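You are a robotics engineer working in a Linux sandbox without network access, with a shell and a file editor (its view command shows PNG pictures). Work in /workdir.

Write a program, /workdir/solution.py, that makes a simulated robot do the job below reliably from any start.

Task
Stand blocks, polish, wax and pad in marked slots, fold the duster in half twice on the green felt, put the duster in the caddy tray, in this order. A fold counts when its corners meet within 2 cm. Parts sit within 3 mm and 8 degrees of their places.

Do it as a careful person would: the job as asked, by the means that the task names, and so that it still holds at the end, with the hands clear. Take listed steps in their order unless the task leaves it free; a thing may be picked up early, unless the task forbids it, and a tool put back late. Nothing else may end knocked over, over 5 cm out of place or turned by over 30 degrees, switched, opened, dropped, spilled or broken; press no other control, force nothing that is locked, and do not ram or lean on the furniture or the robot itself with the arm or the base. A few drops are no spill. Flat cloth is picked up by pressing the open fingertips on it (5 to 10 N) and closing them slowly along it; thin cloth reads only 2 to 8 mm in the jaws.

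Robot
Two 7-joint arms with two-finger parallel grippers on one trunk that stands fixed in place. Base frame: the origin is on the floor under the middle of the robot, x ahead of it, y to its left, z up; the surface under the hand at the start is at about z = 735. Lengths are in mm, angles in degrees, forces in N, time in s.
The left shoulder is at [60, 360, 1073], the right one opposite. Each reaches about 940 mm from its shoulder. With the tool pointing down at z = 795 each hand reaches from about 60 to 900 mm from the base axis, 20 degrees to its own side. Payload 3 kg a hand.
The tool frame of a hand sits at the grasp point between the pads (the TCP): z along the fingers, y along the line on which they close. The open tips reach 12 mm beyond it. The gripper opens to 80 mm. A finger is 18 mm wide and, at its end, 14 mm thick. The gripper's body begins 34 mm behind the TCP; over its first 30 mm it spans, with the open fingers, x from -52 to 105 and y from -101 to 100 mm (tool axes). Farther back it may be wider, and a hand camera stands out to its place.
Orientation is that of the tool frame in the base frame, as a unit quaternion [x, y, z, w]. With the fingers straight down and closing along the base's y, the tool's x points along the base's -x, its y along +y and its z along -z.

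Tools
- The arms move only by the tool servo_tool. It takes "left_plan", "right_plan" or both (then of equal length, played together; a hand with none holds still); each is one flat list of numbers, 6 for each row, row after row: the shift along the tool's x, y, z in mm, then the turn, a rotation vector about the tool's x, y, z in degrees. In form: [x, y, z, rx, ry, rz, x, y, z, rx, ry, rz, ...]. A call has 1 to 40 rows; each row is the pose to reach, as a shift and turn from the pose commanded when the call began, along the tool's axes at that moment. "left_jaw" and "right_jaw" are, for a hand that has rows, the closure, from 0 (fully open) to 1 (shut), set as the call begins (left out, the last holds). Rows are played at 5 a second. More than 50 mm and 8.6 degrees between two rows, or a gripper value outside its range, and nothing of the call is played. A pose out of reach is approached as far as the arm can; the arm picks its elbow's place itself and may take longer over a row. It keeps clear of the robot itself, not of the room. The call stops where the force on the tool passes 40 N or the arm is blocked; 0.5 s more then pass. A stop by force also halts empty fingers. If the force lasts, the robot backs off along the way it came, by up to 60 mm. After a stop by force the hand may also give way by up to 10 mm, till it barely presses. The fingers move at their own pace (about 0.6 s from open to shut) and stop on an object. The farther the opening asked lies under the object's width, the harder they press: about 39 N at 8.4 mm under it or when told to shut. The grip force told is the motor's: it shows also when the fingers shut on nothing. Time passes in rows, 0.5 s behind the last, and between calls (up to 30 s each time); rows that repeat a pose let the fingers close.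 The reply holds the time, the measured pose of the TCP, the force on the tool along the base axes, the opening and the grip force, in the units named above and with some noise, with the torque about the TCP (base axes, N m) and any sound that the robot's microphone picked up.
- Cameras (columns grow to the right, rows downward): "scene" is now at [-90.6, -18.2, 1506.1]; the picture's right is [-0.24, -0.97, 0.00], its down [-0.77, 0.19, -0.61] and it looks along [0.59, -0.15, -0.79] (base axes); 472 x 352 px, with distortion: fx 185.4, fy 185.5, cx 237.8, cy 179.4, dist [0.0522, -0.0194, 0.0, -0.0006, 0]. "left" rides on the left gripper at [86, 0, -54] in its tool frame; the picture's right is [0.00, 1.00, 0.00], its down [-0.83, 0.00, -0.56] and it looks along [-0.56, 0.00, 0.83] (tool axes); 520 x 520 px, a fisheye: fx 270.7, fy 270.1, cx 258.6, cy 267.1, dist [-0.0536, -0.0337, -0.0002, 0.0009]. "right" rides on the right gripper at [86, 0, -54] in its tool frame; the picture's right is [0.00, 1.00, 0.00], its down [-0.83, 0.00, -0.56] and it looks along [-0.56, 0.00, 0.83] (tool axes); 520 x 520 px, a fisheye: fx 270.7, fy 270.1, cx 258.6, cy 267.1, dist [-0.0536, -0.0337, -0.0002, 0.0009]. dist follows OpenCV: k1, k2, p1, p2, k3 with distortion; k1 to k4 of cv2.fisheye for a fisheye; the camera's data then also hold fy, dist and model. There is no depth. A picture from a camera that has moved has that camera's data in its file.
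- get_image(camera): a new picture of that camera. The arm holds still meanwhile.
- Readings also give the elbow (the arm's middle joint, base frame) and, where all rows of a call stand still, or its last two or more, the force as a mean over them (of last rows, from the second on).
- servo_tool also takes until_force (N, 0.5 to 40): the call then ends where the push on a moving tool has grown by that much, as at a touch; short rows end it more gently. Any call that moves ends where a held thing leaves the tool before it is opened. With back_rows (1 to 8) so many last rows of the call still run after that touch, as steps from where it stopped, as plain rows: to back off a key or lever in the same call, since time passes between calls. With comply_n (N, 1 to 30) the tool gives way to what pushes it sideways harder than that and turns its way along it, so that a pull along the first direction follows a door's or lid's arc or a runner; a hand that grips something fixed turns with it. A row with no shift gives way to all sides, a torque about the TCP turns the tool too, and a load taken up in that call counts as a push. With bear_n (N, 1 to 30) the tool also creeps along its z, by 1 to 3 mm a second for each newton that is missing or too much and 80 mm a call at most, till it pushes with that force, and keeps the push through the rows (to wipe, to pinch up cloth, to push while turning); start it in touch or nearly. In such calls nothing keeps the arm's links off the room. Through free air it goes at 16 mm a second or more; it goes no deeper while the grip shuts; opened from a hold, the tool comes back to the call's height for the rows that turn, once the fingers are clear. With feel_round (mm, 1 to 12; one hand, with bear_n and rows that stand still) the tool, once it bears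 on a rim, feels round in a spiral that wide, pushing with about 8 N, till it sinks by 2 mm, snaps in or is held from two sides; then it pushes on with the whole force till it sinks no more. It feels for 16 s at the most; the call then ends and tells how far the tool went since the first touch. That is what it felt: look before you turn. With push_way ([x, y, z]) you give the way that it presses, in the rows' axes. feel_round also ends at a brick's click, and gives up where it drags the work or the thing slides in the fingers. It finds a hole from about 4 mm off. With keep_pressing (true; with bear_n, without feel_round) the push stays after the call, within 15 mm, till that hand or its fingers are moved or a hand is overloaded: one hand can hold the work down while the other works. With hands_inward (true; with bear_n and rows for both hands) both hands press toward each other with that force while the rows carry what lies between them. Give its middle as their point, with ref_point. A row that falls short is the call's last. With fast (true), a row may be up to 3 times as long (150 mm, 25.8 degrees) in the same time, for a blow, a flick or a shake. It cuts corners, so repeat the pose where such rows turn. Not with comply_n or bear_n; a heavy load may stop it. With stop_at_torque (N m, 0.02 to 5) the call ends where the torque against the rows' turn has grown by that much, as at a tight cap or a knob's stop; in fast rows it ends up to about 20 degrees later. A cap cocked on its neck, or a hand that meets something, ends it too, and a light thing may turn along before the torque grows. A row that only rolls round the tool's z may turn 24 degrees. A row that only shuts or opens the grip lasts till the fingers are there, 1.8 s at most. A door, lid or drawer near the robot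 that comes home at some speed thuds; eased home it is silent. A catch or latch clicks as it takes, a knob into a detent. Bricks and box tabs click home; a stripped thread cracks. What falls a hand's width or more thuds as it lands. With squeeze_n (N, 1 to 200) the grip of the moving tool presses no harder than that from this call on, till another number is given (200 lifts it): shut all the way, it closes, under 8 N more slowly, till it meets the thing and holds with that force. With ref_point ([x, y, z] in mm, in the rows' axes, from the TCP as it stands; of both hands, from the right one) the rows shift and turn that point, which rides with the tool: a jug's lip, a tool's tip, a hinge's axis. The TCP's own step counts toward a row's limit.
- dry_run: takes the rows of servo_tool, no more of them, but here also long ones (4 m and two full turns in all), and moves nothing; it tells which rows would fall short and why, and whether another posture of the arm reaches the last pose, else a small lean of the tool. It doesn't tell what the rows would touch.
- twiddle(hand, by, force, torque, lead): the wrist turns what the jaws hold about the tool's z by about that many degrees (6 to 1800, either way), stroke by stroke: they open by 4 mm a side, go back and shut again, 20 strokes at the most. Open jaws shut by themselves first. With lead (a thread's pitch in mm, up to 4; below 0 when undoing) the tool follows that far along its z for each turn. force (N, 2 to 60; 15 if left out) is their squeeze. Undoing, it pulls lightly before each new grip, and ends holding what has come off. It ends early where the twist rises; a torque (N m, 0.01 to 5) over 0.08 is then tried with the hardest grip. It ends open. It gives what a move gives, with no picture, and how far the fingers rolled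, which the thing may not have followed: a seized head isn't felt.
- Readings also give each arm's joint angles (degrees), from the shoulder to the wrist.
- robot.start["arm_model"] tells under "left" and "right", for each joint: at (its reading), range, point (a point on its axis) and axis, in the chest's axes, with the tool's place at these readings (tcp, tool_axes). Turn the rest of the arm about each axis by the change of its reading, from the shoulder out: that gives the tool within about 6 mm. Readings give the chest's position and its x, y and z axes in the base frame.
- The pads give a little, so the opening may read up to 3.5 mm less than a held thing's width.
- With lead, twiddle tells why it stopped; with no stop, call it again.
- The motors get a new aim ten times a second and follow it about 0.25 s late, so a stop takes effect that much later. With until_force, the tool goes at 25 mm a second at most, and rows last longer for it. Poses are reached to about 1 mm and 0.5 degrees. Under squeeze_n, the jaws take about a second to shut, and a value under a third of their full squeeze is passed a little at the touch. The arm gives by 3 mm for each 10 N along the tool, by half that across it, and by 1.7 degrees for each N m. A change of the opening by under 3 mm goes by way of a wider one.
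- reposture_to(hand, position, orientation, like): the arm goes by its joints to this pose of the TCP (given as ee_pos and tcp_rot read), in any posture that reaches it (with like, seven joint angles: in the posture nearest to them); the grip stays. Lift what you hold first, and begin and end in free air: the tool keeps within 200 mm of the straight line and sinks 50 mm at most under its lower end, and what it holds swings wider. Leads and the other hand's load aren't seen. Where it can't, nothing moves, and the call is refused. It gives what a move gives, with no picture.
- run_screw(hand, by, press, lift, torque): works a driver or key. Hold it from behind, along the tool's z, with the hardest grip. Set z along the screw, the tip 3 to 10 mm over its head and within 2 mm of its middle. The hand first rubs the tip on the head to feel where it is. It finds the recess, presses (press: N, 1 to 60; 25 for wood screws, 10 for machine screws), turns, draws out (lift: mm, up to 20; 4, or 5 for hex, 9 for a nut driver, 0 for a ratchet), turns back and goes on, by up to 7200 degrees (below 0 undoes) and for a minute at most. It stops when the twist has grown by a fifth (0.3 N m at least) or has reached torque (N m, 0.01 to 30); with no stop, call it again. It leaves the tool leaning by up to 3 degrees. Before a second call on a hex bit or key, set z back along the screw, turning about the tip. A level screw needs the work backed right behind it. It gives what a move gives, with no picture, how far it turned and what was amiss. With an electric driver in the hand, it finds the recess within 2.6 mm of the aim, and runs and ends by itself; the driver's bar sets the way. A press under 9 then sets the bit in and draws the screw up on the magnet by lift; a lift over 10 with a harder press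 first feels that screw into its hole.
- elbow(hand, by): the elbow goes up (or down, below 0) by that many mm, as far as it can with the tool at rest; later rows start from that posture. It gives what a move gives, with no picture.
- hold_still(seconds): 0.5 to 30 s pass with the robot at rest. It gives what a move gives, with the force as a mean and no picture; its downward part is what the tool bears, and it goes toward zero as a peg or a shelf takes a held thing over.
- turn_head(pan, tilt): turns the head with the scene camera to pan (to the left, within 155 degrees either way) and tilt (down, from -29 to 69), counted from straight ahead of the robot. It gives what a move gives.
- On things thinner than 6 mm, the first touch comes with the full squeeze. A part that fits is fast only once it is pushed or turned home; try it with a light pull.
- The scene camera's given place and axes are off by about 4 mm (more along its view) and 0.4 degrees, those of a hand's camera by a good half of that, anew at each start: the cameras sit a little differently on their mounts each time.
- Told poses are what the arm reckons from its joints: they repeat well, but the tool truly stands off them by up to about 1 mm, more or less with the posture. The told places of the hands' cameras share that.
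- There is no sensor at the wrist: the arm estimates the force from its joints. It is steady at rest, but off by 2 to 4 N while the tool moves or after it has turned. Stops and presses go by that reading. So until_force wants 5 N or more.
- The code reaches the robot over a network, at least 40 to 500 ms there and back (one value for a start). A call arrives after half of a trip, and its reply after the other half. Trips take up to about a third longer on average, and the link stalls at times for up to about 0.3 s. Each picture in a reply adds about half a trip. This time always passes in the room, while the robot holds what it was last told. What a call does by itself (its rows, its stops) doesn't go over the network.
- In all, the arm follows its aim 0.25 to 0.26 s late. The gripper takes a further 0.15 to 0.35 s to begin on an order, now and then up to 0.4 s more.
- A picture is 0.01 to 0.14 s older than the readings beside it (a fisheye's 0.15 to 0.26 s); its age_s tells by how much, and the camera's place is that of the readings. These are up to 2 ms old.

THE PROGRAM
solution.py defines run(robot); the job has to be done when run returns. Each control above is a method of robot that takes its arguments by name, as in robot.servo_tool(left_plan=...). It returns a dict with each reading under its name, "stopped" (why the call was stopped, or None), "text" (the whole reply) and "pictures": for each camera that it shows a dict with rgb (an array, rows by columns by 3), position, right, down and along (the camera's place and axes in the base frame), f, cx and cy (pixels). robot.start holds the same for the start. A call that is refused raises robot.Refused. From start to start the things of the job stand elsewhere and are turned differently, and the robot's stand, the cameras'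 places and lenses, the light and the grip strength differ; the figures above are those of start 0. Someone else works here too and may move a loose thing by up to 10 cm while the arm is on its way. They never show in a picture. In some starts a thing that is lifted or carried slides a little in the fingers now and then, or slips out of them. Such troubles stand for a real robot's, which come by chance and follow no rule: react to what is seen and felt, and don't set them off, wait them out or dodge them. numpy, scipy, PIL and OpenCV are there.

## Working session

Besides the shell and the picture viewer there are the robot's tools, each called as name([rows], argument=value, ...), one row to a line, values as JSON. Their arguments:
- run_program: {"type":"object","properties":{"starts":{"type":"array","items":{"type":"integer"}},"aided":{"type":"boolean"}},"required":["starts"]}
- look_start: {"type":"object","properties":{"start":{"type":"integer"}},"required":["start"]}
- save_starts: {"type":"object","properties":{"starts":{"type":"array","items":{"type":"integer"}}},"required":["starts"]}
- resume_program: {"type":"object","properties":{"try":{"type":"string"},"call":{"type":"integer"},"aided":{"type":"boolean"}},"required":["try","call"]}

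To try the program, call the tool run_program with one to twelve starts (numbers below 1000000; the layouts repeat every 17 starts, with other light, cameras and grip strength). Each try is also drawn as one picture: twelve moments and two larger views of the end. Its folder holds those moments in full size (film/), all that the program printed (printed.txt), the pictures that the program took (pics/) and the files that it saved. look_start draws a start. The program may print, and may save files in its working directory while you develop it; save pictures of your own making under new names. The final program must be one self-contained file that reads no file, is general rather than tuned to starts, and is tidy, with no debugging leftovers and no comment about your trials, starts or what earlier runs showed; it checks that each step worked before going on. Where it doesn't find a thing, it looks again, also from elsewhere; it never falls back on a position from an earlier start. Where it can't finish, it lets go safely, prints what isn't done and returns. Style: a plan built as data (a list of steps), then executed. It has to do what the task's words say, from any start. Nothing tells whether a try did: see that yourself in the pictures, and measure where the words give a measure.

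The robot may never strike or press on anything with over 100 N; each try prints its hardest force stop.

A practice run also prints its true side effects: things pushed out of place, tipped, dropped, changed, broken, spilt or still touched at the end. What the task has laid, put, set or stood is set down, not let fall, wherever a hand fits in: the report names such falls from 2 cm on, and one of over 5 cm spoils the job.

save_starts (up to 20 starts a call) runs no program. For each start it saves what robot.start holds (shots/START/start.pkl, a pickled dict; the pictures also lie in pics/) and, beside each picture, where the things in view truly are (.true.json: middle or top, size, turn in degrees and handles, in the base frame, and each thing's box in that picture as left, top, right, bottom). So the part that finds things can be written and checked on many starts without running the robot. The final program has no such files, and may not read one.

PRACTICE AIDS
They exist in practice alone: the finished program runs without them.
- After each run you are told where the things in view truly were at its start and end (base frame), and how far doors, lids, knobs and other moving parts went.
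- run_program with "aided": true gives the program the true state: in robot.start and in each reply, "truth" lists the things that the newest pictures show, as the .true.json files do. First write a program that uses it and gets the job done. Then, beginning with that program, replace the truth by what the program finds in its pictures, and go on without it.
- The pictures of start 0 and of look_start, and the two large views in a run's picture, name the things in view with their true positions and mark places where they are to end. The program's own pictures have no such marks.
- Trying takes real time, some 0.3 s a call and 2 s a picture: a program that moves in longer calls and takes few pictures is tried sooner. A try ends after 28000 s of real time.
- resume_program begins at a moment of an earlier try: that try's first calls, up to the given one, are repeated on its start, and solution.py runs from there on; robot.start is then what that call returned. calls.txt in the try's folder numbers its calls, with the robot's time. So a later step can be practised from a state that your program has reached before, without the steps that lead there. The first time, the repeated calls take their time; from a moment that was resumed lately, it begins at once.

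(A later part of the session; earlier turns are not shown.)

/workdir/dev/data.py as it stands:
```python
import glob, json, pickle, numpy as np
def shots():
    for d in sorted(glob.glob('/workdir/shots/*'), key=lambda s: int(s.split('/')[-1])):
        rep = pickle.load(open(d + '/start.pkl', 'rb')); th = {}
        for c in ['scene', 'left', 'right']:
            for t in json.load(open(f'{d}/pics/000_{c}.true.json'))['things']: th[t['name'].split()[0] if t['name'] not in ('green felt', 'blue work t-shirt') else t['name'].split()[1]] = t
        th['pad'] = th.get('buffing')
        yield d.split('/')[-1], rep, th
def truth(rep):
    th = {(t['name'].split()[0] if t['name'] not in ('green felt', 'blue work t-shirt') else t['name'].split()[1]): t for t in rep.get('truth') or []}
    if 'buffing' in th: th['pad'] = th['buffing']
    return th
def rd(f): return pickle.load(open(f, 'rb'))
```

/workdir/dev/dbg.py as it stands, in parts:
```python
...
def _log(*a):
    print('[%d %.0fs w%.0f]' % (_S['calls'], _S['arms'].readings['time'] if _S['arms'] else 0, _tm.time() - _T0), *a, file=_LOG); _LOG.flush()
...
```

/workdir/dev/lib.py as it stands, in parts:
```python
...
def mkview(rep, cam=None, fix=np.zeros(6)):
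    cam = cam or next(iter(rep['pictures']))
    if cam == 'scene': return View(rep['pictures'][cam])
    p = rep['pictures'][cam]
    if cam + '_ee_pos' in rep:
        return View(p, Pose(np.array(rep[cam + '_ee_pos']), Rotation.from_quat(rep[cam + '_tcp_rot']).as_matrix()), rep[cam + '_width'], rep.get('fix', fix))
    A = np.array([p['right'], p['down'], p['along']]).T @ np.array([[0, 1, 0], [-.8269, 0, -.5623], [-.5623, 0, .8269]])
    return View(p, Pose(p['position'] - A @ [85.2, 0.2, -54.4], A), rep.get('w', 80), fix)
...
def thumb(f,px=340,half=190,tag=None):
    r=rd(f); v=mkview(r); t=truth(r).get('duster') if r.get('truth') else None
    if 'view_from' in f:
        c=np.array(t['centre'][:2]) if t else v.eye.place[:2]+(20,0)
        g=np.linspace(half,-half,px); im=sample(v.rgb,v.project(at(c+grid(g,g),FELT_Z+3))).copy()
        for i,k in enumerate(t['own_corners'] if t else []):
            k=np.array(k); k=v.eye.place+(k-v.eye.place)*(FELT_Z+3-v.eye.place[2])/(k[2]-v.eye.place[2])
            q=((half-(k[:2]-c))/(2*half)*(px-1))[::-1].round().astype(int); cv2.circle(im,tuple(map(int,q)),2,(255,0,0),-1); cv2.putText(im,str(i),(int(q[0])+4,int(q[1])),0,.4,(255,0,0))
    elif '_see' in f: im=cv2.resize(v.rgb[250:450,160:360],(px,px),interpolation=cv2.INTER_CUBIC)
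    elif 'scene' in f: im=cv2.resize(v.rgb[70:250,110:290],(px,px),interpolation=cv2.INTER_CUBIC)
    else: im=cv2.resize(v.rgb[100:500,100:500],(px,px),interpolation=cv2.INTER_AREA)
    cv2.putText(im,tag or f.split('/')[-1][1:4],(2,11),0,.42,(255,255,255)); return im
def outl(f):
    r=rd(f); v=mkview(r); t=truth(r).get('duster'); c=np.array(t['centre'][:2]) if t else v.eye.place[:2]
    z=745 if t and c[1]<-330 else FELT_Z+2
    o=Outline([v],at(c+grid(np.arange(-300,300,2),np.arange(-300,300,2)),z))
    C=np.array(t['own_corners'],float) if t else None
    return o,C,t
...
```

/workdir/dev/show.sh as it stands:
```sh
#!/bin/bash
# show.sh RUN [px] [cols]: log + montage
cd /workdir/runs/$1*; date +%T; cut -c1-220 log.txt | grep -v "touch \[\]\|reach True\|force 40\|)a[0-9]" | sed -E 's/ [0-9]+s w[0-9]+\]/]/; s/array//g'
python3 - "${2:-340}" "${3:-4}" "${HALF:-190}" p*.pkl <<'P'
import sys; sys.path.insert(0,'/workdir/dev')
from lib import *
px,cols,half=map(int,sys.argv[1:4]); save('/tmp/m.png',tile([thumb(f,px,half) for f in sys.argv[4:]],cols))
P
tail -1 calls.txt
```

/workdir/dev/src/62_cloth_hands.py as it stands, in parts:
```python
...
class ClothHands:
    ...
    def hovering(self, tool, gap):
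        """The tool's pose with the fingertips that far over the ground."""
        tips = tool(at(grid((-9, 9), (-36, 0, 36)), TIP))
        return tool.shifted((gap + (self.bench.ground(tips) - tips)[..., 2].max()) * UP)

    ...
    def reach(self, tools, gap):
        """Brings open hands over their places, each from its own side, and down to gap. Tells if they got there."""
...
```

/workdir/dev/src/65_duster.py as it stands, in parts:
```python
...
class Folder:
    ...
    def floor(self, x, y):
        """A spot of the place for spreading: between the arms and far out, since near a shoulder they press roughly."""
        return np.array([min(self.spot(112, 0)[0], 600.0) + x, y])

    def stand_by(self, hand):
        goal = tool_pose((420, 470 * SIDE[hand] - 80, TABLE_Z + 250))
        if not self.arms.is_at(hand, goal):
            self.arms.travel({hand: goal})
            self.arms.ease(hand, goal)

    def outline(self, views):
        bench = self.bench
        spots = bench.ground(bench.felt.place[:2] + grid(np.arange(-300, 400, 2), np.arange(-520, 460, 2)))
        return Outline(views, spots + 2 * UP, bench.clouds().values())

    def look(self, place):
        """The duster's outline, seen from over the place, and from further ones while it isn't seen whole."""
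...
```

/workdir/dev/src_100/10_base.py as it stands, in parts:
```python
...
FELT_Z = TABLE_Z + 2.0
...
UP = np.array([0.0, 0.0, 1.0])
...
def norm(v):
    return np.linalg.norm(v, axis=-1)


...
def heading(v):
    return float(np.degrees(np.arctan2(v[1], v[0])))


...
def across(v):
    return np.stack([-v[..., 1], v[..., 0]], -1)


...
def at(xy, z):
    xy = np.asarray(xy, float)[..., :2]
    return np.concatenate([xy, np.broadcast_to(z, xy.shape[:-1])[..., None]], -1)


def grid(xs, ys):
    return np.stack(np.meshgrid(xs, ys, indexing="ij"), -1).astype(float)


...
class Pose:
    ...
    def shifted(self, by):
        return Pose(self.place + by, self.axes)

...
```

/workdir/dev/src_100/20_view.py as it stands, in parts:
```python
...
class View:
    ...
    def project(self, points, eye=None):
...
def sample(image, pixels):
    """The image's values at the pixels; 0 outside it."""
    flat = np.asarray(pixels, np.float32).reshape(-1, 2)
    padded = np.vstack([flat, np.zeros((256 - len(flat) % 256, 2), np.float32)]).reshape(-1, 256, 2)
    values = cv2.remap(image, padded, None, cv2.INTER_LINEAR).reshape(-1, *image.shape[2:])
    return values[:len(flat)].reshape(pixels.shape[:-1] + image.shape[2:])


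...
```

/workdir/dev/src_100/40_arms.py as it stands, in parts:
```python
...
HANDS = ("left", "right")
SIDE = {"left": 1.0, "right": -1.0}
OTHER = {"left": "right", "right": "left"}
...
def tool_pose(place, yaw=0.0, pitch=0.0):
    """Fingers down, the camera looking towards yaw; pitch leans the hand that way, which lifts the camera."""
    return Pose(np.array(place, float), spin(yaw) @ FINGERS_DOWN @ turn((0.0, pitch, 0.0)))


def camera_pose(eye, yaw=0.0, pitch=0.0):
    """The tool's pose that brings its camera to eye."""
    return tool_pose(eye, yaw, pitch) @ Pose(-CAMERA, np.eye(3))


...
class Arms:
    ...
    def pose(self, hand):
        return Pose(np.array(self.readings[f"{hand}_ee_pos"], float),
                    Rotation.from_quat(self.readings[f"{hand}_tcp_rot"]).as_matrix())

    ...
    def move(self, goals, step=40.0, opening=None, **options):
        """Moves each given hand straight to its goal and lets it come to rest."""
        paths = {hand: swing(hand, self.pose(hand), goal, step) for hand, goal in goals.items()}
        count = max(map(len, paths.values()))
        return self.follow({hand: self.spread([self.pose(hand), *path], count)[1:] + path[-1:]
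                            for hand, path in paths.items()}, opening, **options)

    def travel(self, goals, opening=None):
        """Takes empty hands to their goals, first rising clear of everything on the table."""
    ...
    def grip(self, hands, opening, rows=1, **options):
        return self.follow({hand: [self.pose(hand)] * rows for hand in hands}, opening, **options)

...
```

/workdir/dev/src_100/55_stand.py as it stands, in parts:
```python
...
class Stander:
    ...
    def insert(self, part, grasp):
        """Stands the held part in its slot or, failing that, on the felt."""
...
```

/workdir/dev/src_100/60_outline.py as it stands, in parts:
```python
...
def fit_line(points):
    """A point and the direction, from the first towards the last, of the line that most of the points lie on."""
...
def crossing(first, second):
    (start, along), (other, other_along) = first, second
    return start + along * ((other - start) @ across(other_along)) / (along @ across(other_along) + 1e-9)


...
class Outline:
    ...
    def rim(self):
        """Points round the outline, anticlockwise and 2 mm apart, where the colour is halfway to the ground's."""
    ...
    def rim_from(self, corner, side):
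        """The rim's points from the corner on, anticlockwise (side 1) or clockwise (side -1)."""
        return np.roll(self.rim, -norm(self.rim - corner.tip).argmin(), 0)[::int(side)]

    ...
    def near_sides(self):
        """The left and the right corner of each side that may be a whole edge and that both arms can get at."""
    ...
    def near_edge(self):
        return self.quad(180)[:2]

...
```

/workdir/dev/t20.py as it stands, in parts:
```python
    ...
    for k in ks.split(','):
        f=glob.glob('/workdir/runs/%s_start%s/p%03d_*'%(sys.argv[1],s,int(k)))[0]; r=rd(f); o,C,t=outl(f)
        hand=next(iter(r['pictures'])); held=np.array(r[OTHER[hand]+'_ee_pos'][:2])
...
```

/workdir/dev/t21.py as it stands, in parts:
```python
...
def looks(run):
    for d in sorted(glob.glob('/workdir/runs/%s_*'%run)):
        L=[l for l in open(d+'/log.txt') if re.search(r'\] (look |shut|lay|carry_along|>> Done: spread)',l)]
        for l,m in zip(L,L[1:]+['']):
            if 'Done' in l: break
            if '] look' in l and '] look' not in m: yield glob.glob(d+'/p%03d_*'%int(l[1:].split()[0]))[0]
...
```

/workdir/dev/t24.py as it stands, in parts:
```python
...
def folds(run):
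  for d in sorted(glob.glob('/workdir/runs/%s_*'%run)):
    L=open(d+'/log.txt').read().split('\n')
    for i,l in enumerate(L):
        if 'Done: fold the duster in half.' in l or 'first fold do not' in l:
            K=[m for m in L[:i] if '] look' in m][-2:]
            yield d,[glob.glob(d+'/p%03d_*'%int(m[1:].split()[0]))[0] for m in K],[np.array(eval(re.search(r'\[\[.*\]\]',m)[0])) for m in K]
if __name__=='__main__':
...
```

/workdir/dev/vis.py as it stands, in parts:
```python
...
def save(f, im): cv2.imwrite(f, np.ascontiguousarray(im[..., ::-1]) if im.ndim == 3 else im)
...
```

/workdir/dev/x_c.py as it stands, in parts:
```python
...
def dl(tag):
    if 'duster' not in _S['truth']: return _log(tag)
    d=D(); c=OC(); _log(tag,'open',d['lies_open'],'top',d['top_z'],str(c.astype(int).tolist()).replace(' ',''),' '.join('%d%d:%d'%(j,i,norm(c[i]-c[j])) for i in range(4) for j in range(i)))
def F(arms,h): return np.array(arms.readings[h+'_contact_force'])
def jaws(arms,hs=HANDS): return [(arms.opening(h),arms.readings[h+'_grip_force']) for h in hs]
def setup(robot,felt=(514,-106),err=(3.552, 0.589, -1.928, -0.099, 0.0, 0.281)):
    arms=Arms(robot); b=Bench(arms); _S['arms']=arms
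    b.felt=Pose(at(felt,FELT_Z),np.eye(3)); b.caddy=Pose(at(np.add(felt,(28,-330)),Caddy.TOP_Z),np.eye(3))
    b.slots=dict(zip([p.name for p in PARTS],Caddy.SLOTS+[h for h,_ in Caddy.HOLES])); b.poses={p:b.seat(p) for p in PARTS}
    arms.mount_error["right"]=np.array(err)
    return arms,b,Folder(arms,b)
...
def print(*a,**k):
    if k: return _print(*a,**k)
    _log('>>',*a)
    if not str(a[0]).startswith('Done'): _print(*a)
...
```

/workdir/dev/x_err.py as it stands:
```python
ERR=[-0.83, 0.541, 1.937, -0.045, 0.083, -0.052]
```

resume_program(try="101_start86", call=326, aided=true)

```text
start 86: the program ran to its end; ended at 669 s after 34 calls; force stops 0; side effects: none; picture: runs/102_start86/film.png
truly, at the start (base frame, mm): purple sanding block middle [453.0, 259.0, 765.0], turned 79.0 degrees; red sanding block middle [464.0, 142.0, 765.0], turned 8.0 degrees; orange sanding block middle [413.0, -77.0, 767.0], turned -95.0 degrees; green sanding block middle [396.0, 45.0, 767.0], turned -146.0 degrees; blue sanding block middle [422.0, -21.0, 767.0], turned 113.0 degrees; polish bottle middle [375.0, 228.0, 782.0], turned 15.0 degrees; wax tin middle [539.0, 147.0, 762.0], turned 169.0 degrees; buffing pad middle [395.0, 139.0, 773.0], turned -69.0 degrees; duster middle [753.0, 128.0, 753.0], its own corners [[717.0, 229.0, 738.0], [801.0, 218.0, 747.0], [753.0, 29.0, 736.0], [654.0, 111.0, 736.0]], 25% lying open; green felt top [514.0, -106.0, 737.0], turned 90.0 degrees; caddy tray top [626.0, -436.0, 741.0], turned -90.0 degrees; finishing caddy middle [542.0, -436.0, 752.0], turned -90.0 degrees
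truly, at the end (base frame, mm): purple sanding block middle [392.0, -342.0, 773.0], turned 90.0 degrees; red sanding block middle [392.0, -389.0, 773.0], turned -90.0 degrees; orange sanding block middle [392.0, -436.0, 773.0], turned -90.0 degrees; green sanding block middle [392.0, -483.0, 773.0], turned -90.0 degrees; blue sanding block middle [393.0, -529.0, 773.0], turned 90.0 degrees; polish bottle middle [471.0, -358.0, 790.0], turned 15.0 degrees; wax tin middle [472.0, -436.0, 770.0], turned 179.0 degrees; buffing pad middle [471.0, -515.0, 781.0], turned -69.0 degrees; duster middle [639.0, 13.0, 739.0], its own corners [[718.0, -133.0, 741.0], [510.0, -119.0, 755.0], [500.0, 162.0, 736.0], [713.0, 158.0, 751.0]], 84% lying open; green felt top [514.0, -106.0, 737.0], turned 90.0 degrees; caddy tray top [626.0, -436.0, 741.0], turned -90.0 degrees
truly, parts that move: door lever turns from 0 (shut) to 40 (open) degrees: -0 at the start, -0 to -0 on the way, -0 at the end
```

```bash
cd /workdir/dev; ./show.sh 102 250 5 | cut -c1-220
```

```text
15:12:36
[2] look 0.86 open 0.84 top 763.0 [[718,-133,741],[517,-112,746],[500,162,736],[713,158,751]] 01:202 02:366 12:274 03:291 13:333 23:213
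[5] down open 0.83 top 763.0 [[718,-133,741],[517,-112,746],[500,162,736],[713,158,751]] 01:202 02:366 12:274 03:291 13:333 23:213
[7] d20 open 0.84 top 763.0 [[718,-133,741],[513,-114,746],[500,162,736],[713,158,751]] 01:205 02:366 12:276 03:291 13:337 23:213
[7] [([514.4, 147.6, 752. ]), ([ 522.9, -110.1,  754. ])] [([0.8, 1. , 1.1]), ([-3.3,  0.4,  0.9])]
[9] d8 open 0.84 top 762.0 [[718,-133,741],[499,-126,749],[500,162,736],[715,158,752]] 01:219 02:366 12:288 03:291 13:356 23:215
[9] [([505.7, 157.3, 752.4]), ([ 512.2, -117.6,  754.2])] [([0.4, 0.3, 1.8]), ([-3.3,  1.6,  0.4])]
[11] d-4 open 0.84 top 763.0 [[718,-133,741],[497,-129,740],[500,162,736],[714,158,752]] 01:221 02:366 12:291 03:291 13:360 23:214
[11] [([498.4, 165.8, 751.4]), ([ 501.9, -124.8,  753.7])] [([0.9, 0.2, 1.2]), ([-3.7,  0.8,  3.7])]
[13] d-18 open 0.84 top 763.0 [[718,-133,741],[497,-129,741],[500,162,736],[713,157,751]] 01:221 02:366 12:291 03:290 13:358 23:213
[13] [([488. , 175.9, 752.1]), ([ 491.2, -132.3,  754. ])] [([0.3, 0. , 1.2]), ([-1.5,  1.2,  1. ])]
[18] look 0.87 open 0.84 top 762.0 [[718,-133,741],[511,-118,755],[500,162,736],[715,158,752]] 01:208 02:366 12:280 03:291 13:343 23:215
[21] down open 0.84 top 763.0 [[718,-133,741],[511,-117,755],[500,162,736],[714,158,752]] 01:208 02:366 12:279 03:291 13:341 23:214
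[23] d20 open 0.84 top 763.0 [[718,-133,741],[507,-121,754],[500,162,736],[714,158,752]] 01:211 02:366 12:283 03:291 13:347 23:214
[23] [([514.9, 148.1, 750.7]), ([ 521. , -115.1,  752.2])] [([1.4, 0.5, 3. ]), ([-2.2,  0.5,  1.8])]
[25] d8 open 0.84 top 763.0 [[718,-133,741],[498,-130,743],[500,162,736],[714,158,752]] 01:220 02:366 12:292 03:291 13:360 23:214
[25] [([507.5, 156.6, 750.7]), ([ 511.2, -122.4,  753.5])] [([0.5, 1.7, 0.7]), ([-3.8,  0.5,  2.7])]
[27] d-4 open 0.84 top 763.0 [[718,-133,741],[497,-131,739],[500,162,736],[714,158,752]] 01:221 02:366 12:293 03:291 13:361 23:214
[27] [([498.2, 165.9, 750.3]), ([ 501.1, -130.4,  752.5])] [([1.4, 1.2, 2.1]), ([-2.4,  1.6,  2.2])]
[29] d-18 open 0.84 top 763.0 [[718,-133,741],[510,-119,755],[500,162,736],[713,158,752]] 01:208 02:366 12:281 03:291 13:343 23:213
[29] [([489. , 176.4, 750.6]), ([ 490.2, -138. ,  751.9])] [([ 2.8, -0.2,  1.4]), ([-1. ,  0.2,  1.8])]
[34] look 0.87 open 0.84 top 763.0 [[718,-133,741],[510,-119,755],[500,162,736],[713,158,751]] 01:208 02:366 12:281 03:291 13:343 23:213
360 668.7 s get_image
```

View /tmp/m.png

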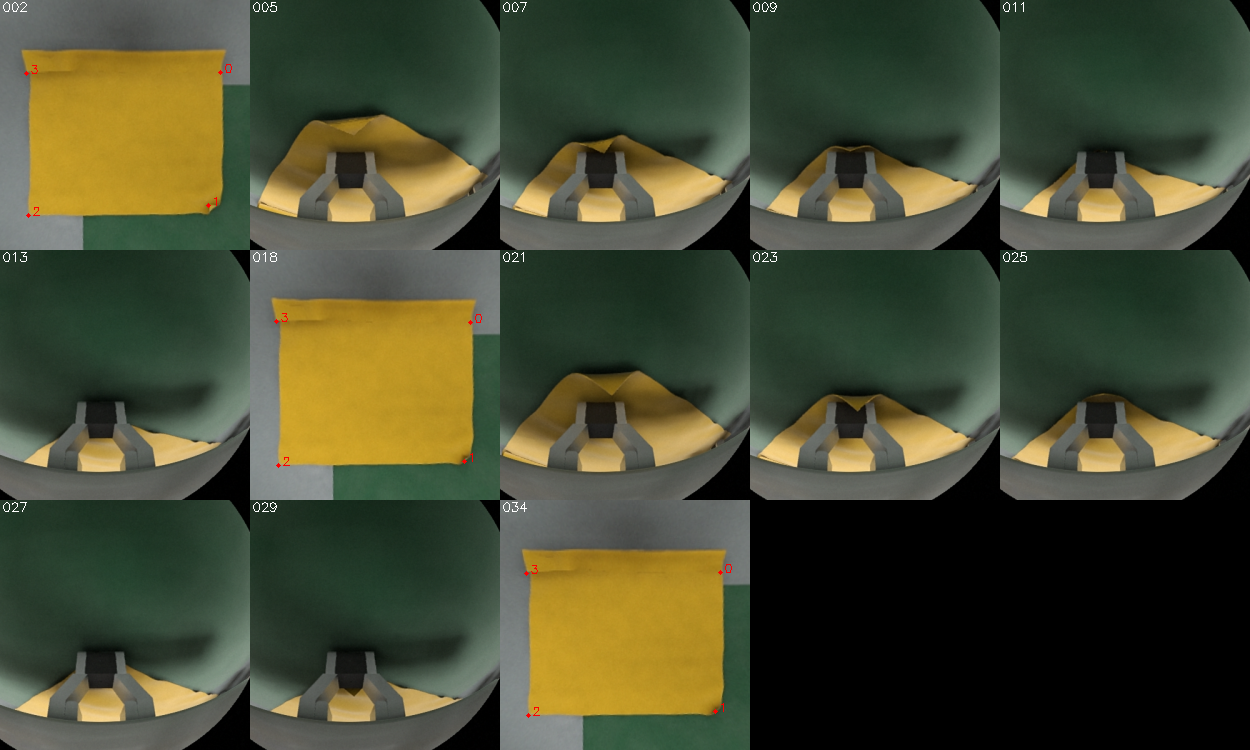

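```bash
cd /workdir/dev; cat > t26.py <<'E'
"""t26.py RUN starts : own corners 1 and 3 over time"""
import sys,glob,re,pickle; sys.path.insert(0,'/workdir/dev')
from lib import *
rows=[]; N=int(sys.argv[2]); P=104
for s in sys.argv[3:]:
    d='/workdir/runs/%s_start%s'%(sys.argv[1],s)
    fs=[glob.glob(d+'/p%03d_*'%int(l[1:].split()[0]))[0] for l in open(d+'/log.txt') if '] look ' in l]
    R=[]; last=None
    for f in fs:
        r=rd(f); t=truth(r).get('duster')
        if not t: continue
        C=np.array(t['own_corners'],float)
        if last is not None and abs(C-last).max()<6: R.pop()
        last=C; R.append((f,r,C))
    row=[]
    for k in (1,3):
        ims=[]
        for f,r,C in R[:N]:
            v=mkview(r); g=np.linspace(38,-38,P); im=sample(v.rgb,v.project(at(C[k,:2]+grid(g,g),C[k,2]))).copy()
            cv2.circle(im,(P//2,P//2),1,(255,0,0),-1); cv2.putText(im,'%s:%s c%d z%d'%(s,f.split('/')[-1][1:4],k,C[k,2]-735),(1,9),0,.33,(255,255,255)); ims.append(im)
        row+=ims+[ims[0]*0]*(N-len(ims))+[ims[0][:,:6]*0+255]
    rows.append(np.hstack(row))
from PIL import Image; Image.fromarray(np.vstack(rows)).save('/tmp/m.png')
E
python3 t26.py 100 7 86 94 95 88 90 92 87 89 91 93
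```

```text
(no output)
```

View /tmp/m.png

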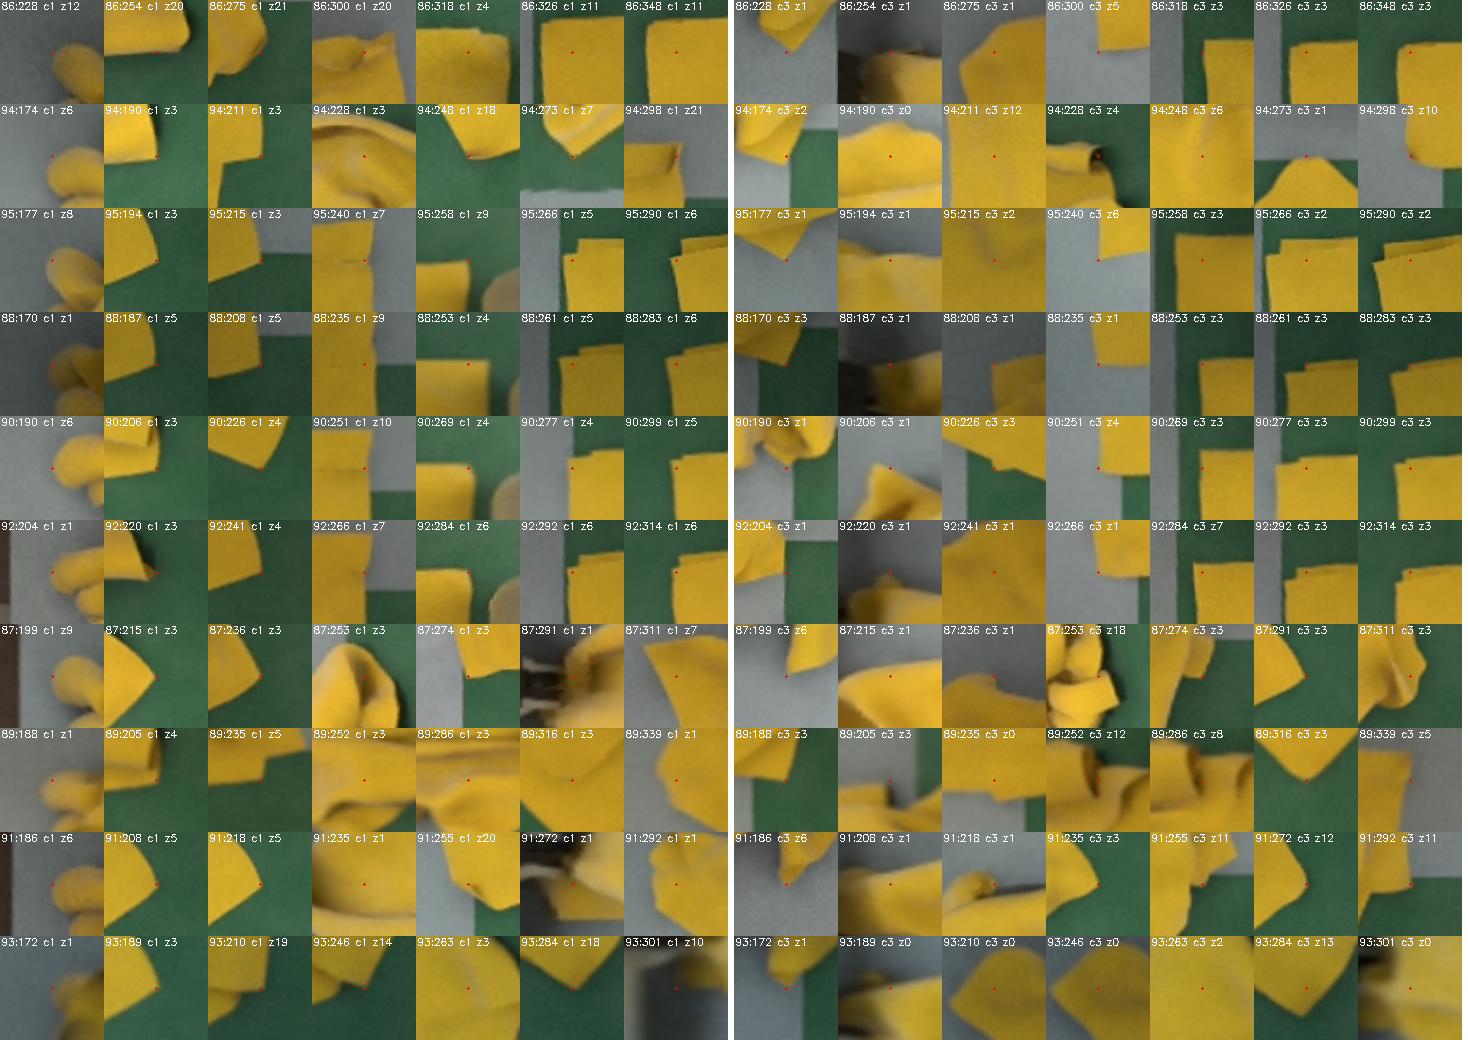

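```bash
cd /workdir/dev; grep -n "def view_from" -A22 src/50_bench.py; grep -n "def fits" -A14 src/50_bench.py; cat > x_e.py <<'E'
def apex(o,c):
    return crossing(*[fit_line(o.rim_from(c,s)[12:36]) for s in (1,-1)])
def run(robot):
    arms,b,f=setup(robot,(514,-106),ERR); hands=f.hands
    o=f.look(f.floor(0,0))
    for h,c in list(zip(HANDS,o.near_edge))[::-1]:
        A=apex(o,c); f.stand_by(OTHER[h])
        def peek():
            arms.travel({h:camera_pose(at(A-110*c.inward,FELT_Z+170),heading(c.inward))})
            p=f.outline([arms.look(h)]); k=min(p.corners,key=lambda k:norm(k.tip-A)); B=apex(p,k)
            _log('peek',A,B,norm(p.rim-A).min().round(1),norm(p.rim-B).min().round(1)); return B
        B=peek()
        T=lambda d:tool_pose(at(B+d*c.inward,0.),heading(c.inward)-90*SIDE[h])
        hands.OPENING=30.0; ok=hands.reach({h:T(62)},4.0); del hands.OPENING
        arms.move({h:hands.hovering(T(22),4.0)},6.0); arms.look(h); dl('skimmed')
        arms.grip([h],None,5,bear_n=5.0); 
        for w in (25,20): arms.grip([h],w,bear_n=5.0); arms.look(h); dl('w%d'%w); _log(arms.pose(h).place,F(arms,h),jaws(arms,[h]))
        arms.move({h:arms.pose(h).shifted(30*UP)},10.0); arms.look(h); dl('up')
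        peek()
E
./mk.sh dbg.py x_c.py x_err.py x_e.py; python3 mock3.py 1 | tail -3
```

```text
89:    def view_from(self, hand, frame, eye, yaw=0.0, pitch=15.0):
90-        """A picture from a place given in a frame on the table."""
91-        self.arms.travel({hand: frame @ camera_pose(eye, yaw, pitch)}, FULLY_OPEN)
92-        return self.arms.look(hand)
93-
94-    def ground(self, points):
95-        """The points, brought to the height of what lies under them: table, felt, caddy or tray."""
96-        on_felt, on_caddy = (frame.inverse(at(points, 0.0))[..., :2] for frame in (self.felt, self.caddy))
97-        return at(points, np.select(
98-            [(abs(on_caddy - Caddy.TRAY[:2]) < Caddy.TRAY_SIZE / 2).all(-1), (abs(on_caddy) < Caddy.SIZE / 2).all(-1),
99-             (abs(on_felt) < FELT_SIDE / 2).all(-1)], [Caddy.TOP_Z + Caddy.TRAY[2], Caddy.TOP_Z, FELT_Z], TABLE_Z))
100-
101-    def spots(self, middle, half_x, half_y):
102-        return self.ground(middle[:2] + grid(np.arange(-half_x, half_x, 4), np.arange(-half_y, half_y, 4)))
103-
104-    def seat(self, part):
105-        """The pose of the part when it stands in its slot."""
106-        return self.caddy @ Pose(at(self.slots[part.name], -Caddy.SLOT_DEPTH), np.eye(3))
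107-
108-    def is_seated(self, part):
109-        pose = self.poses.get(part)
110-        return bool(pose) and pose.tilt < 6 and norm(pose.place - self.seat(part).place) < 5.0
111-
130:    def fits(self, hand, tool, opening):
131-        """Whether the hand can be there: within reach, off the ground, and clear of the wall behind the table."""
132-        if not in_reach(hand, tool) or self.felt.inverse(tool((0, 0, -310)))[0] > 320:
133-            return False
134-        points = tool(hand_points(opening))
135-        return (points - self.ground(points))[:, 2].min() > 2.0 and self.felt.inverse(points)[:, 0].max() < 378
136-
137-    def clear_for(self, view, part, pose):
138-        """Where the picture doesn't show things that would hide the part at this pose: other parts and the caddy."""
139-        eye, points = view.eye.place, pose(part.skin)
140-        clear = self.clear_at(view, part, points.mean(0))
141-        at_rim = points + (eye - points) * ((Caddy.TOP_Z - points[:, 2:]) / (eye[2] - points[:, 2:]))
142-        hidden = (points[:, 2] < Caddy.TOP_Z - 1) & (self.ground(at_rim)[:, 2] == Caddy.TOP_Z)
143-        if hidden.mean() < 0.15 or hidden.all():
144-            return clear * (not hidden.all())
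2416 lines
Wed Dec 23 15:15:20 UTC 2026
[41 332s w1]    (372,-189)a91/1.0 (639,-184)a88/1.0 (637,117)a78/0.7 (372,103)a87/1.0 sides [292. 267. 302. 265.] [(array([372, 103]), array([ 372, -189]))] FLAT
[41 332s w1] peek [375.  102.5] [375.  102.5] 2.3 2.3
```

resume_program(try="101_start86", call=326, aided=true)

```text
start 86: the program ran to its end; ended at 680 s after 38 calls; force stops 0; side effects: none; picture: runs/103_start86/film.png
truly, at the start (base frame, mm): purple sanding block middle [453.0, 259.0, 765.0], turned 79.0 degrees; red sanding block middle [464.0, 142.0, 765.0], turned 8.0 degrees; orange sanding block middle [413.0, -77.0, 767.0], turned -95.0 degrees; green sanding block middle [396.0, 45.0, 767.0], turned -146.0 degrees; blue sanding block middle [422.0, -21.0, 767.0], turned 113.0 degrees; polish bottle middle [375.0, 228.0, 782.0], turned 15.0 degrees; wax tin middle [539.0, 147.0, 762.0], turned 169.0 degrees; buffing pad middle [395.0, 139.0, 773.0], turned -69.0 degrees; duster middle [753.0, 128.0, 753.0], its own corners [[717.0, 229.0, 738.0], [801.0, 218.0, 747.0], [753.0, 29.0, 736.0], [654.0, 111.0, 736.0]], 25% lying open; green felt top [514.0, -106.0, 737.0], turned 90.0 degrees; caddy tray top [626.0, -436.0, 741.0], turned -90.0 degrees; finishing caddy middle [542.0, -436.0, 752.0], turned -90.0 degrees
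truly, at the end (base frame, mm): purple sanding block middle [392.0, -342.0, 773.0], turned 90.0 degrees; red sanding block middle [392.0, -389.0, 773.0], turned -90.0 degrees; orange sanding block middle [392.0, -436.0, 773.0], turned -90.0 degrees; green sanding block middle [392.0, -483.0, 773.0], turned -90.0 degrees; blue sanding block middle [393.0, -529.0, 773.0], turned 90.0 degrees; polish bottle middle [471.0, -358.0, 790.0], turned 15.0 degrees; wax tin middle [472.0, -436.0, 770.0], turned 179.0 degrees; buffing pad middle [471.0, -515.0, 781.0], turned -69.0 degrees; duster middle [635.0, 13.0, 739.0], its own corners [[727.0, -134.0, 744.0], [501.0, -123.0, 750.0], [501.0, 159.0, 736.0], [695.0, 149.0, 738.0]], 86% lying open; green felt top [514.0, -106.0, 737.0], turned 90.0 degrees; caddy tray top [626.0, -436.0, 741.0], turned -90.0 degrees; finishing caddy middle [542.0, -436.0, 752.0], turned -90.0 degrees; blue work t-shirt middle [479.0, -848.0, 785.0], its own corners (two of the hem, then the upper outer ends) [[436.0, -947.0, 741.0], [455.0, -915.0, 740.0], [519.0, -945.0, 769.0], [505.0, -945.0, 743.0]], the middle of its top edge [501.0, -790.0, 818.0], 12% lying open; washing basket middle [485.0, -845.0, 777.0], turned -180.0 degrees
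```

```bash
cd /workdir/dev; ./show.sh 103 230 7 | cut -c1-150
```

```text
15:18:00
[2] look 0.86 open 0.84 top 763.0 [[718,-133,741],[517,-112,746],[500,162,736],[713,158,751]] 01:202 02:366 12:274 03:291 13:333 23:213
[4] look 0.55 open 0.84 top 763.0 [[718,-133,741],[517,-112,746],[500,162,736],[713,158,751]] 01:202 02:366 12:274 03:291 13:333 23:213
[4] peek [ 504.7 -131.7] [ 510.  -130.3] 18.8 14.0
[9] skimmed open 0.84 top 763.0 [[718,-133,741],[497,-129,741],[500,162,736],[713,158,751]] 01:221 02:366 12:291 03:291 13:359 23:213
[12] w25 open 0.86 top 762.0 [[730,-135,743],[500,-127,737],[500,162,736],[696,148,738]] 01:230 02:375 12:289 03:285 13:337 23:196
[12] [ 528.7 -117.4  750.6] [-2.2  2.8  6.9] [(23.4, 0.5)]
[14] w20 open 0.85 top 762.0 [[729,-137,743],[501,-126,737],[500,161,736],[696,147,738]] 01:228 02:375 12:287 03:285 13:335 23:196
[14] [ 528.3 -117.7  750.6] [-2.5  0.9  4.5] [(18.7, 0.6)]
[16] up open 0.86 top 762.0 [[728,-137,743],[502,-125,748],[500,161,736],[696,147,738]] 01:226 02:375 12:286 03:285 13:334 23:196
[19] look 0.26 open 0.86 top 762.0 [[728,-137,743],[502,-125,748],[500,161,736],[696,147,738]] 01:226 02:375 12:286 03:285 13:334 23:196
[19] peek [ 504.7 -131.7] [ 499.  -128.7] 8.3 11.2
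[23] look 0.14 open 0.86 top 762.0 [[728,-137,743],[502,-125,748],[500,161,736],[696,147,738]] 01:226 02:375 12:286 03:285 13:334 23:196
[23] peek [501.9 161.2] [495.6 156.2] 2.1 2.0
[28] skimmed open 0.86 top 762.0 [[728,-137,743],[502,-125,748],[499,161,736],[696,146,738]] 01:226 02:375 12:286 03:284 13:333 23:197
[31] w25 open 0.85 top 762.0 [[727,-136,743],[502,-124,749],[501,159,735],[697,147,739]] 01:225 02:371 12:283 03:284 13:334 23:196
[31] [510.8 139.8 748.7] [1.3 1.6 2.4] [(25.2, 0.1)]
[33] w20 open 0.85 top 762.0 [[726,-134,744],[501,-123,750],[503,157,735],[695,148,738]] 01:225 02:366 12:280 03:283 13:333 23:192
[33] [511.2 139.4 748.6] [-0.5  0.5  7. ] [(19.0, 0.9)]
[35] up open 0.86 top 762.0 [[727,-134,744],[501,-123,750],[501,159,736],[695,149,738]] 01:226 02:370 12:282 03:284 13:334 23:194
[38] look 0.18 open 0.86 top 762.0 [[727,-134,744],[501,-123,750],[501,159,736],[695,149,738]] 01:226 02:370 12:282 03:284 13:334 23:194
[38] peek [501.9 161.2] [494.4 157.3] 4.8 5.8
364 680.3 s get_image
```

View /tmp/m.png

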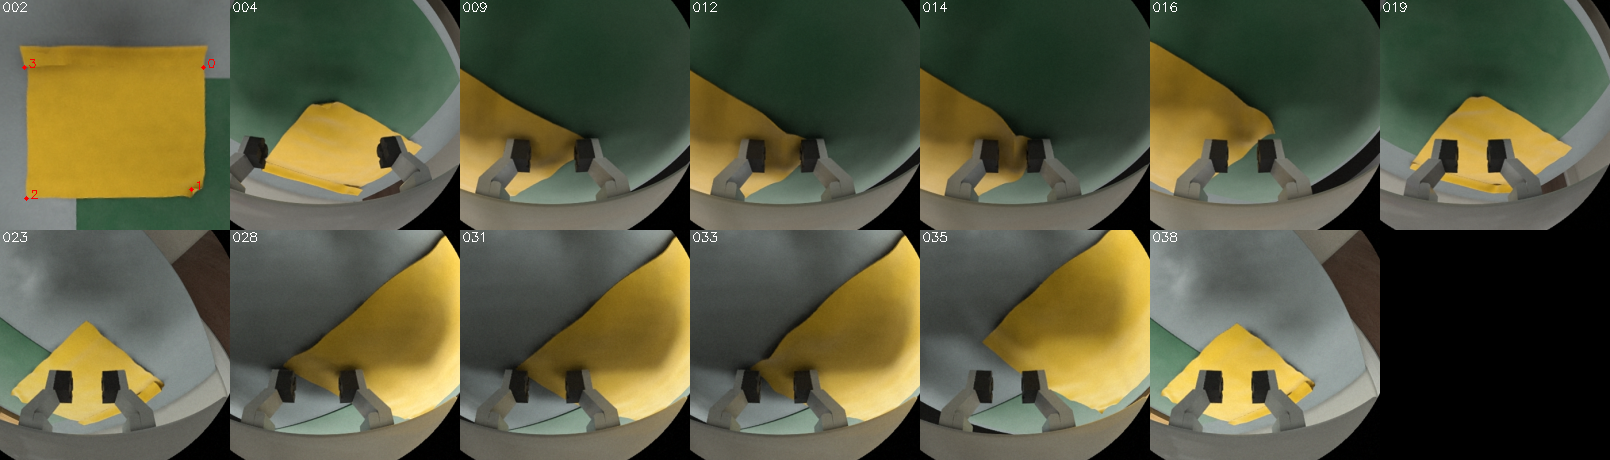

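```bash
cd /workdir/dev; cat > t27.py <<'E'
import sys,glob,re,pickle; sys.path.insert(0,'/workdir/dev')
from lib import *
from multiprocessing import Pool
from t21 import looks
def one(f):
    r=rd(f)
    if min(r['left_width'],r['right_width'])<15 or not r.get('truth') or 'duster' not in truth(r): return []
    o,C,t=outl(f); out=[]
    if not o.is_whole or o.share<.5: return []
    for k in {id(c):c for s in o.near_sides() for c in s}.values():
        d=norm(C[:,:2]-k.tip); i=d.argmin()
        if d[i]>7 or C[i,2]>741: continue
        A=[k.apex]+[crossing(*[fit_line(o.rim_from(k,s)[a:b]) for s in (1,-1)]) for a,b in ((8,30),(12,36),(14,45))]
        out.append([o.is_flat]+[(a-C[i,:2])@k.inward for a in A]+[norm(a-C[i,:2]) for a in A]+[norm(o.rim-a).min() for a in A])
    return out
R=np.array(sum(Pool(6).map(one,[f for a in sys.argv[1:] for f in looks(a)]),[]))
for fl in (1,0): print(fl,(R[:,0]==fl).sum()); print(np.percentile(R[R[:,0]==fl,1:],[5,50,90,98],axis=0).round(1))
E
python3 t27.py 080 082 095 096 097 099 100 101; cat t20.py | head -40; grep -n "look \|shut\|stop" ../runs/100_start87/log.txt | cut -c1-170 | sed -n '/look/,$p' | head -14
```

```text
1 61
[[-5.2 -6.4 -6.9 -6.8  0.8  1.   1.3  0.8  1.3  1.6  1.4  0.8]
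 [-0.8 -1.6 -1.3 -1.3  2.5  3.   3.8  4.2  3.5  4.2  4.4  4.2]
 [ 2.1  2.8  3.1  4.2  4.2  6.4  7.7  7.3  5.6  7.2  8.   8.2]
 [ 3.2  5.2  6.5  6.9  7.4  9.9 10.  12.   7.3  8.7  9.1  9.1]]
0 80
[[ -5.   -9.7  -9.4 -10.5   0.4   0.6   0.8   1.    1.4   0.9   0.8   0.8]
 [ -0.9  -0.6   0.1  -0.5   2.8   3.3   3.6   4.1   3.7   4.4   4.2   3.9]
 [  2.3   3.3   3.2   5.1   5.7   8.7  10.1  10.6   6.5   8.    9.1  10.2]
 [  4.3   5.5  12.1  23.1  10.6  22.1  38.   42.5  10.4  22.6  29.   24.6]]
import sys,glob; sys.path.insert(0,'/workdir/dev')
from lib import *
class A: pass
ims=[]
for a in sys.argv[2:]:
    s,ks=a.split(':')
    for k in ks.split(','):
        f=glob.glob('/workdir/runs/%s_start%s/p%03d_*'%(sys.argv[1],s,int(k)))[0]; r=rd(f); o,C,t=outl(f)
        hand=next(iter(r['pictures'])); held=np.array(r[OTHER[hand]+'_ee_pos'][:2])
        F=Folder.__new__(Folder); F.misses=[]
        c=sorted(F.trailing_pinches(o,hand,held),key=lambda c:-c[0])
        im=thumb(f,236,235,s+':'+k); cc=np.array(t['centre'][:2])
        if c:
            tool=c[0][1][hand]; print('b%d y%d %s'%(norm((C-tool.place)[:,:2])[norm(C[:,:2]-held).argmax()],yaw_of(hand,tool),'' if in_reach(hand,tool.at_height(750)) and norm((tool.place-SHOULDER[hand])[:2])>455 else 'NO'),end='| ')
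            for sg in (-1,1):
                q=tool([(x,sg*y,0) for x,y in ((-9,22),(9,22),(9,36),(-9,36))])[:,:2]
                cv2.polylines(im,[((235-(q-cc))/470*235)[:,::-1].round().astype(np.int32)],True,(0,0,255))
        ims.append(im)
save('/tmp/m.png',tile(ims,8))
119:[196 341s w339] look 0.21 open 0.28 top 795.0 [[732,242,736],[822,262,744],[817,65,736],[710,168,741]] 01:92 02:196 12:197 03:77 13:146 23:148
121:[199 348s w345] look 0.26 open 0.28 top 795.0 [[732,242,736],[822,262,744],[817,65,736],[710,168,741]] 01:92 02:196 12:197 03:77 13:146 23:148
124:[208 365s w383] shut True ([(2.7, 30.7)], [array([761., 124., 751.])])
126:[215 388s w471] look 0.37 open 0.36 top 777.0 [[546,82,737],[523,-39,738],[529,102,736],[558,209,736]] 01:123 02:26 12:141 03:127 13:250 23:110
129:[224 405s w521] shut True ([(2.0, 30.6)], [array([452.,  61., 753.])])
133:[236 436s w603] look 0.47 open 0.46 top 768.0 [[548,93,740],[670,-132,738],[607,-14,738],[781,83,736]] 01:255 02:122 12:133 03:233 13:241 23:199
136:[246 457s w648] shut True ([(2.0, 30.8)], [array([572.,  52., 752.])])
138:[253 479s w745] look 0.23 open 0.26 top 784.0 [[539,266,745],[558,66,738],[502,181,736],[513,35,753]] 01:201 02:93 12:127 03:232 13:56 23:147
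141:[262 498s w823] shut True ([(3.1, 31.1)], [array([540.,  56., 754.])])
145:[274 533s w963] look 0.47 open 0.46 top 780.0 [[764,120,736],[513,75,738],[669,78,738],[720,-99,738]] 01:255 02:103 12:156 03:223 13:270 23:184
148:[284 554s w1002] shut True ([(2.0, 30.6)], [array([537.,  35., 753.])])
150:[291 576s w1060] look 0.48 open 0.47 top 766.0 [[504,40,738],[523,237,736],[540,89,737],[495,-92,738]] 01:197 02:60 12:148 03:132 13:330 23:186
153:[300 594s w1098] shut True ([(1.7, 30.2)], [array([593.,  -4., 753.])])
157:[311 623s w1167] look 0.57 open 0.56 top 767.0 [[622,-99,738],[719,145,742],[514,80,751],[630,-129,738]] 01:262 02:209 12:215 03:31 13:288 23:239
```

```bash
cd /workdir/dev; cat > t28.py <<'E'
import sys,glob,re,pickle; sys.path.insert(0,'/workdir/dev')
from lib import *
from multiprocessing import Pool
from t21 import looks
def width(o,k):
    r=o.rim[norm(o.rim-k.tip)<60]; d=r@k.inward
    return np.ptp(r[d<d.min()+4]@across(k.inward))
def one(f):
    r=rd(f)
    if min(r['left_width'],r['right_width'])<15 or not r.get('truth') or 'duster' not in truth(r): return []
    o,C,t=outl(f); out=[]
    if not o.is_whole or o.share<.5: return []
    for k in {id(c):c for s in o.near_sides() for c in s}.values():
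        d=norm(C[:,:2]-k.tip); i=d.argmin(); e=norm(o.rim-k.apex).argmin()
        out.append([(C[i,:2]-o.rim[e])@k.inward,C[i,2]-735,width(o,k)])
    return out
o0=outl(glob.glob('../runs/103_start86/p002*')[0])[0]
for n,i in ((4,1),(19,1),(23,0),(38,0)):
    o=outl(glob.glob('../runs/103_start86/p%03d*'%n)[0])[0]; k=o0.near_edge[i]; print(n,width(o,k).round(1),width(o0,k).round(1),k.apex,k.inward)
R=np.array(sum(Pool(6).map(one,[f for a in sys.argv[1:] for f in looks(a)]),[]))
cl=(R[:,0]<2)&(R[:,1]<6); print('clean',cl.sum(),np.percentile(R[cl,2],[5,50,90,98]))
print('tucked',R[(R[:,0]>=2)&(R[:,1]<6)][:,[0,2]].round().astype(int).tolist())
E
python3 t28.py 080 082 095 096 097 099 100 101
```

```text
4 43.1 30.4 [ 505.41 -122.7 ] [0.82 0.57]
19 30.7 30.4 [ 505.41 -122.7 ] [0.82 0.57]
23 11.8 13.9 [501.37 161.91] [ 0.68 -0.73]
38 11.9 13.9 [501.37 161.91] [ 0.68 -0.73]
clean 135 [10.34 13.27 17.22 22.57]
tucked [[7, 16], [8, 14], [4, 18], [12, 14], [10, 18], [8, 9], [25, 11], [7, 30], [7, 14], [4, 12], [28, 19], [11, 18], [18, 14], [10, 12], [10, 21]]
```

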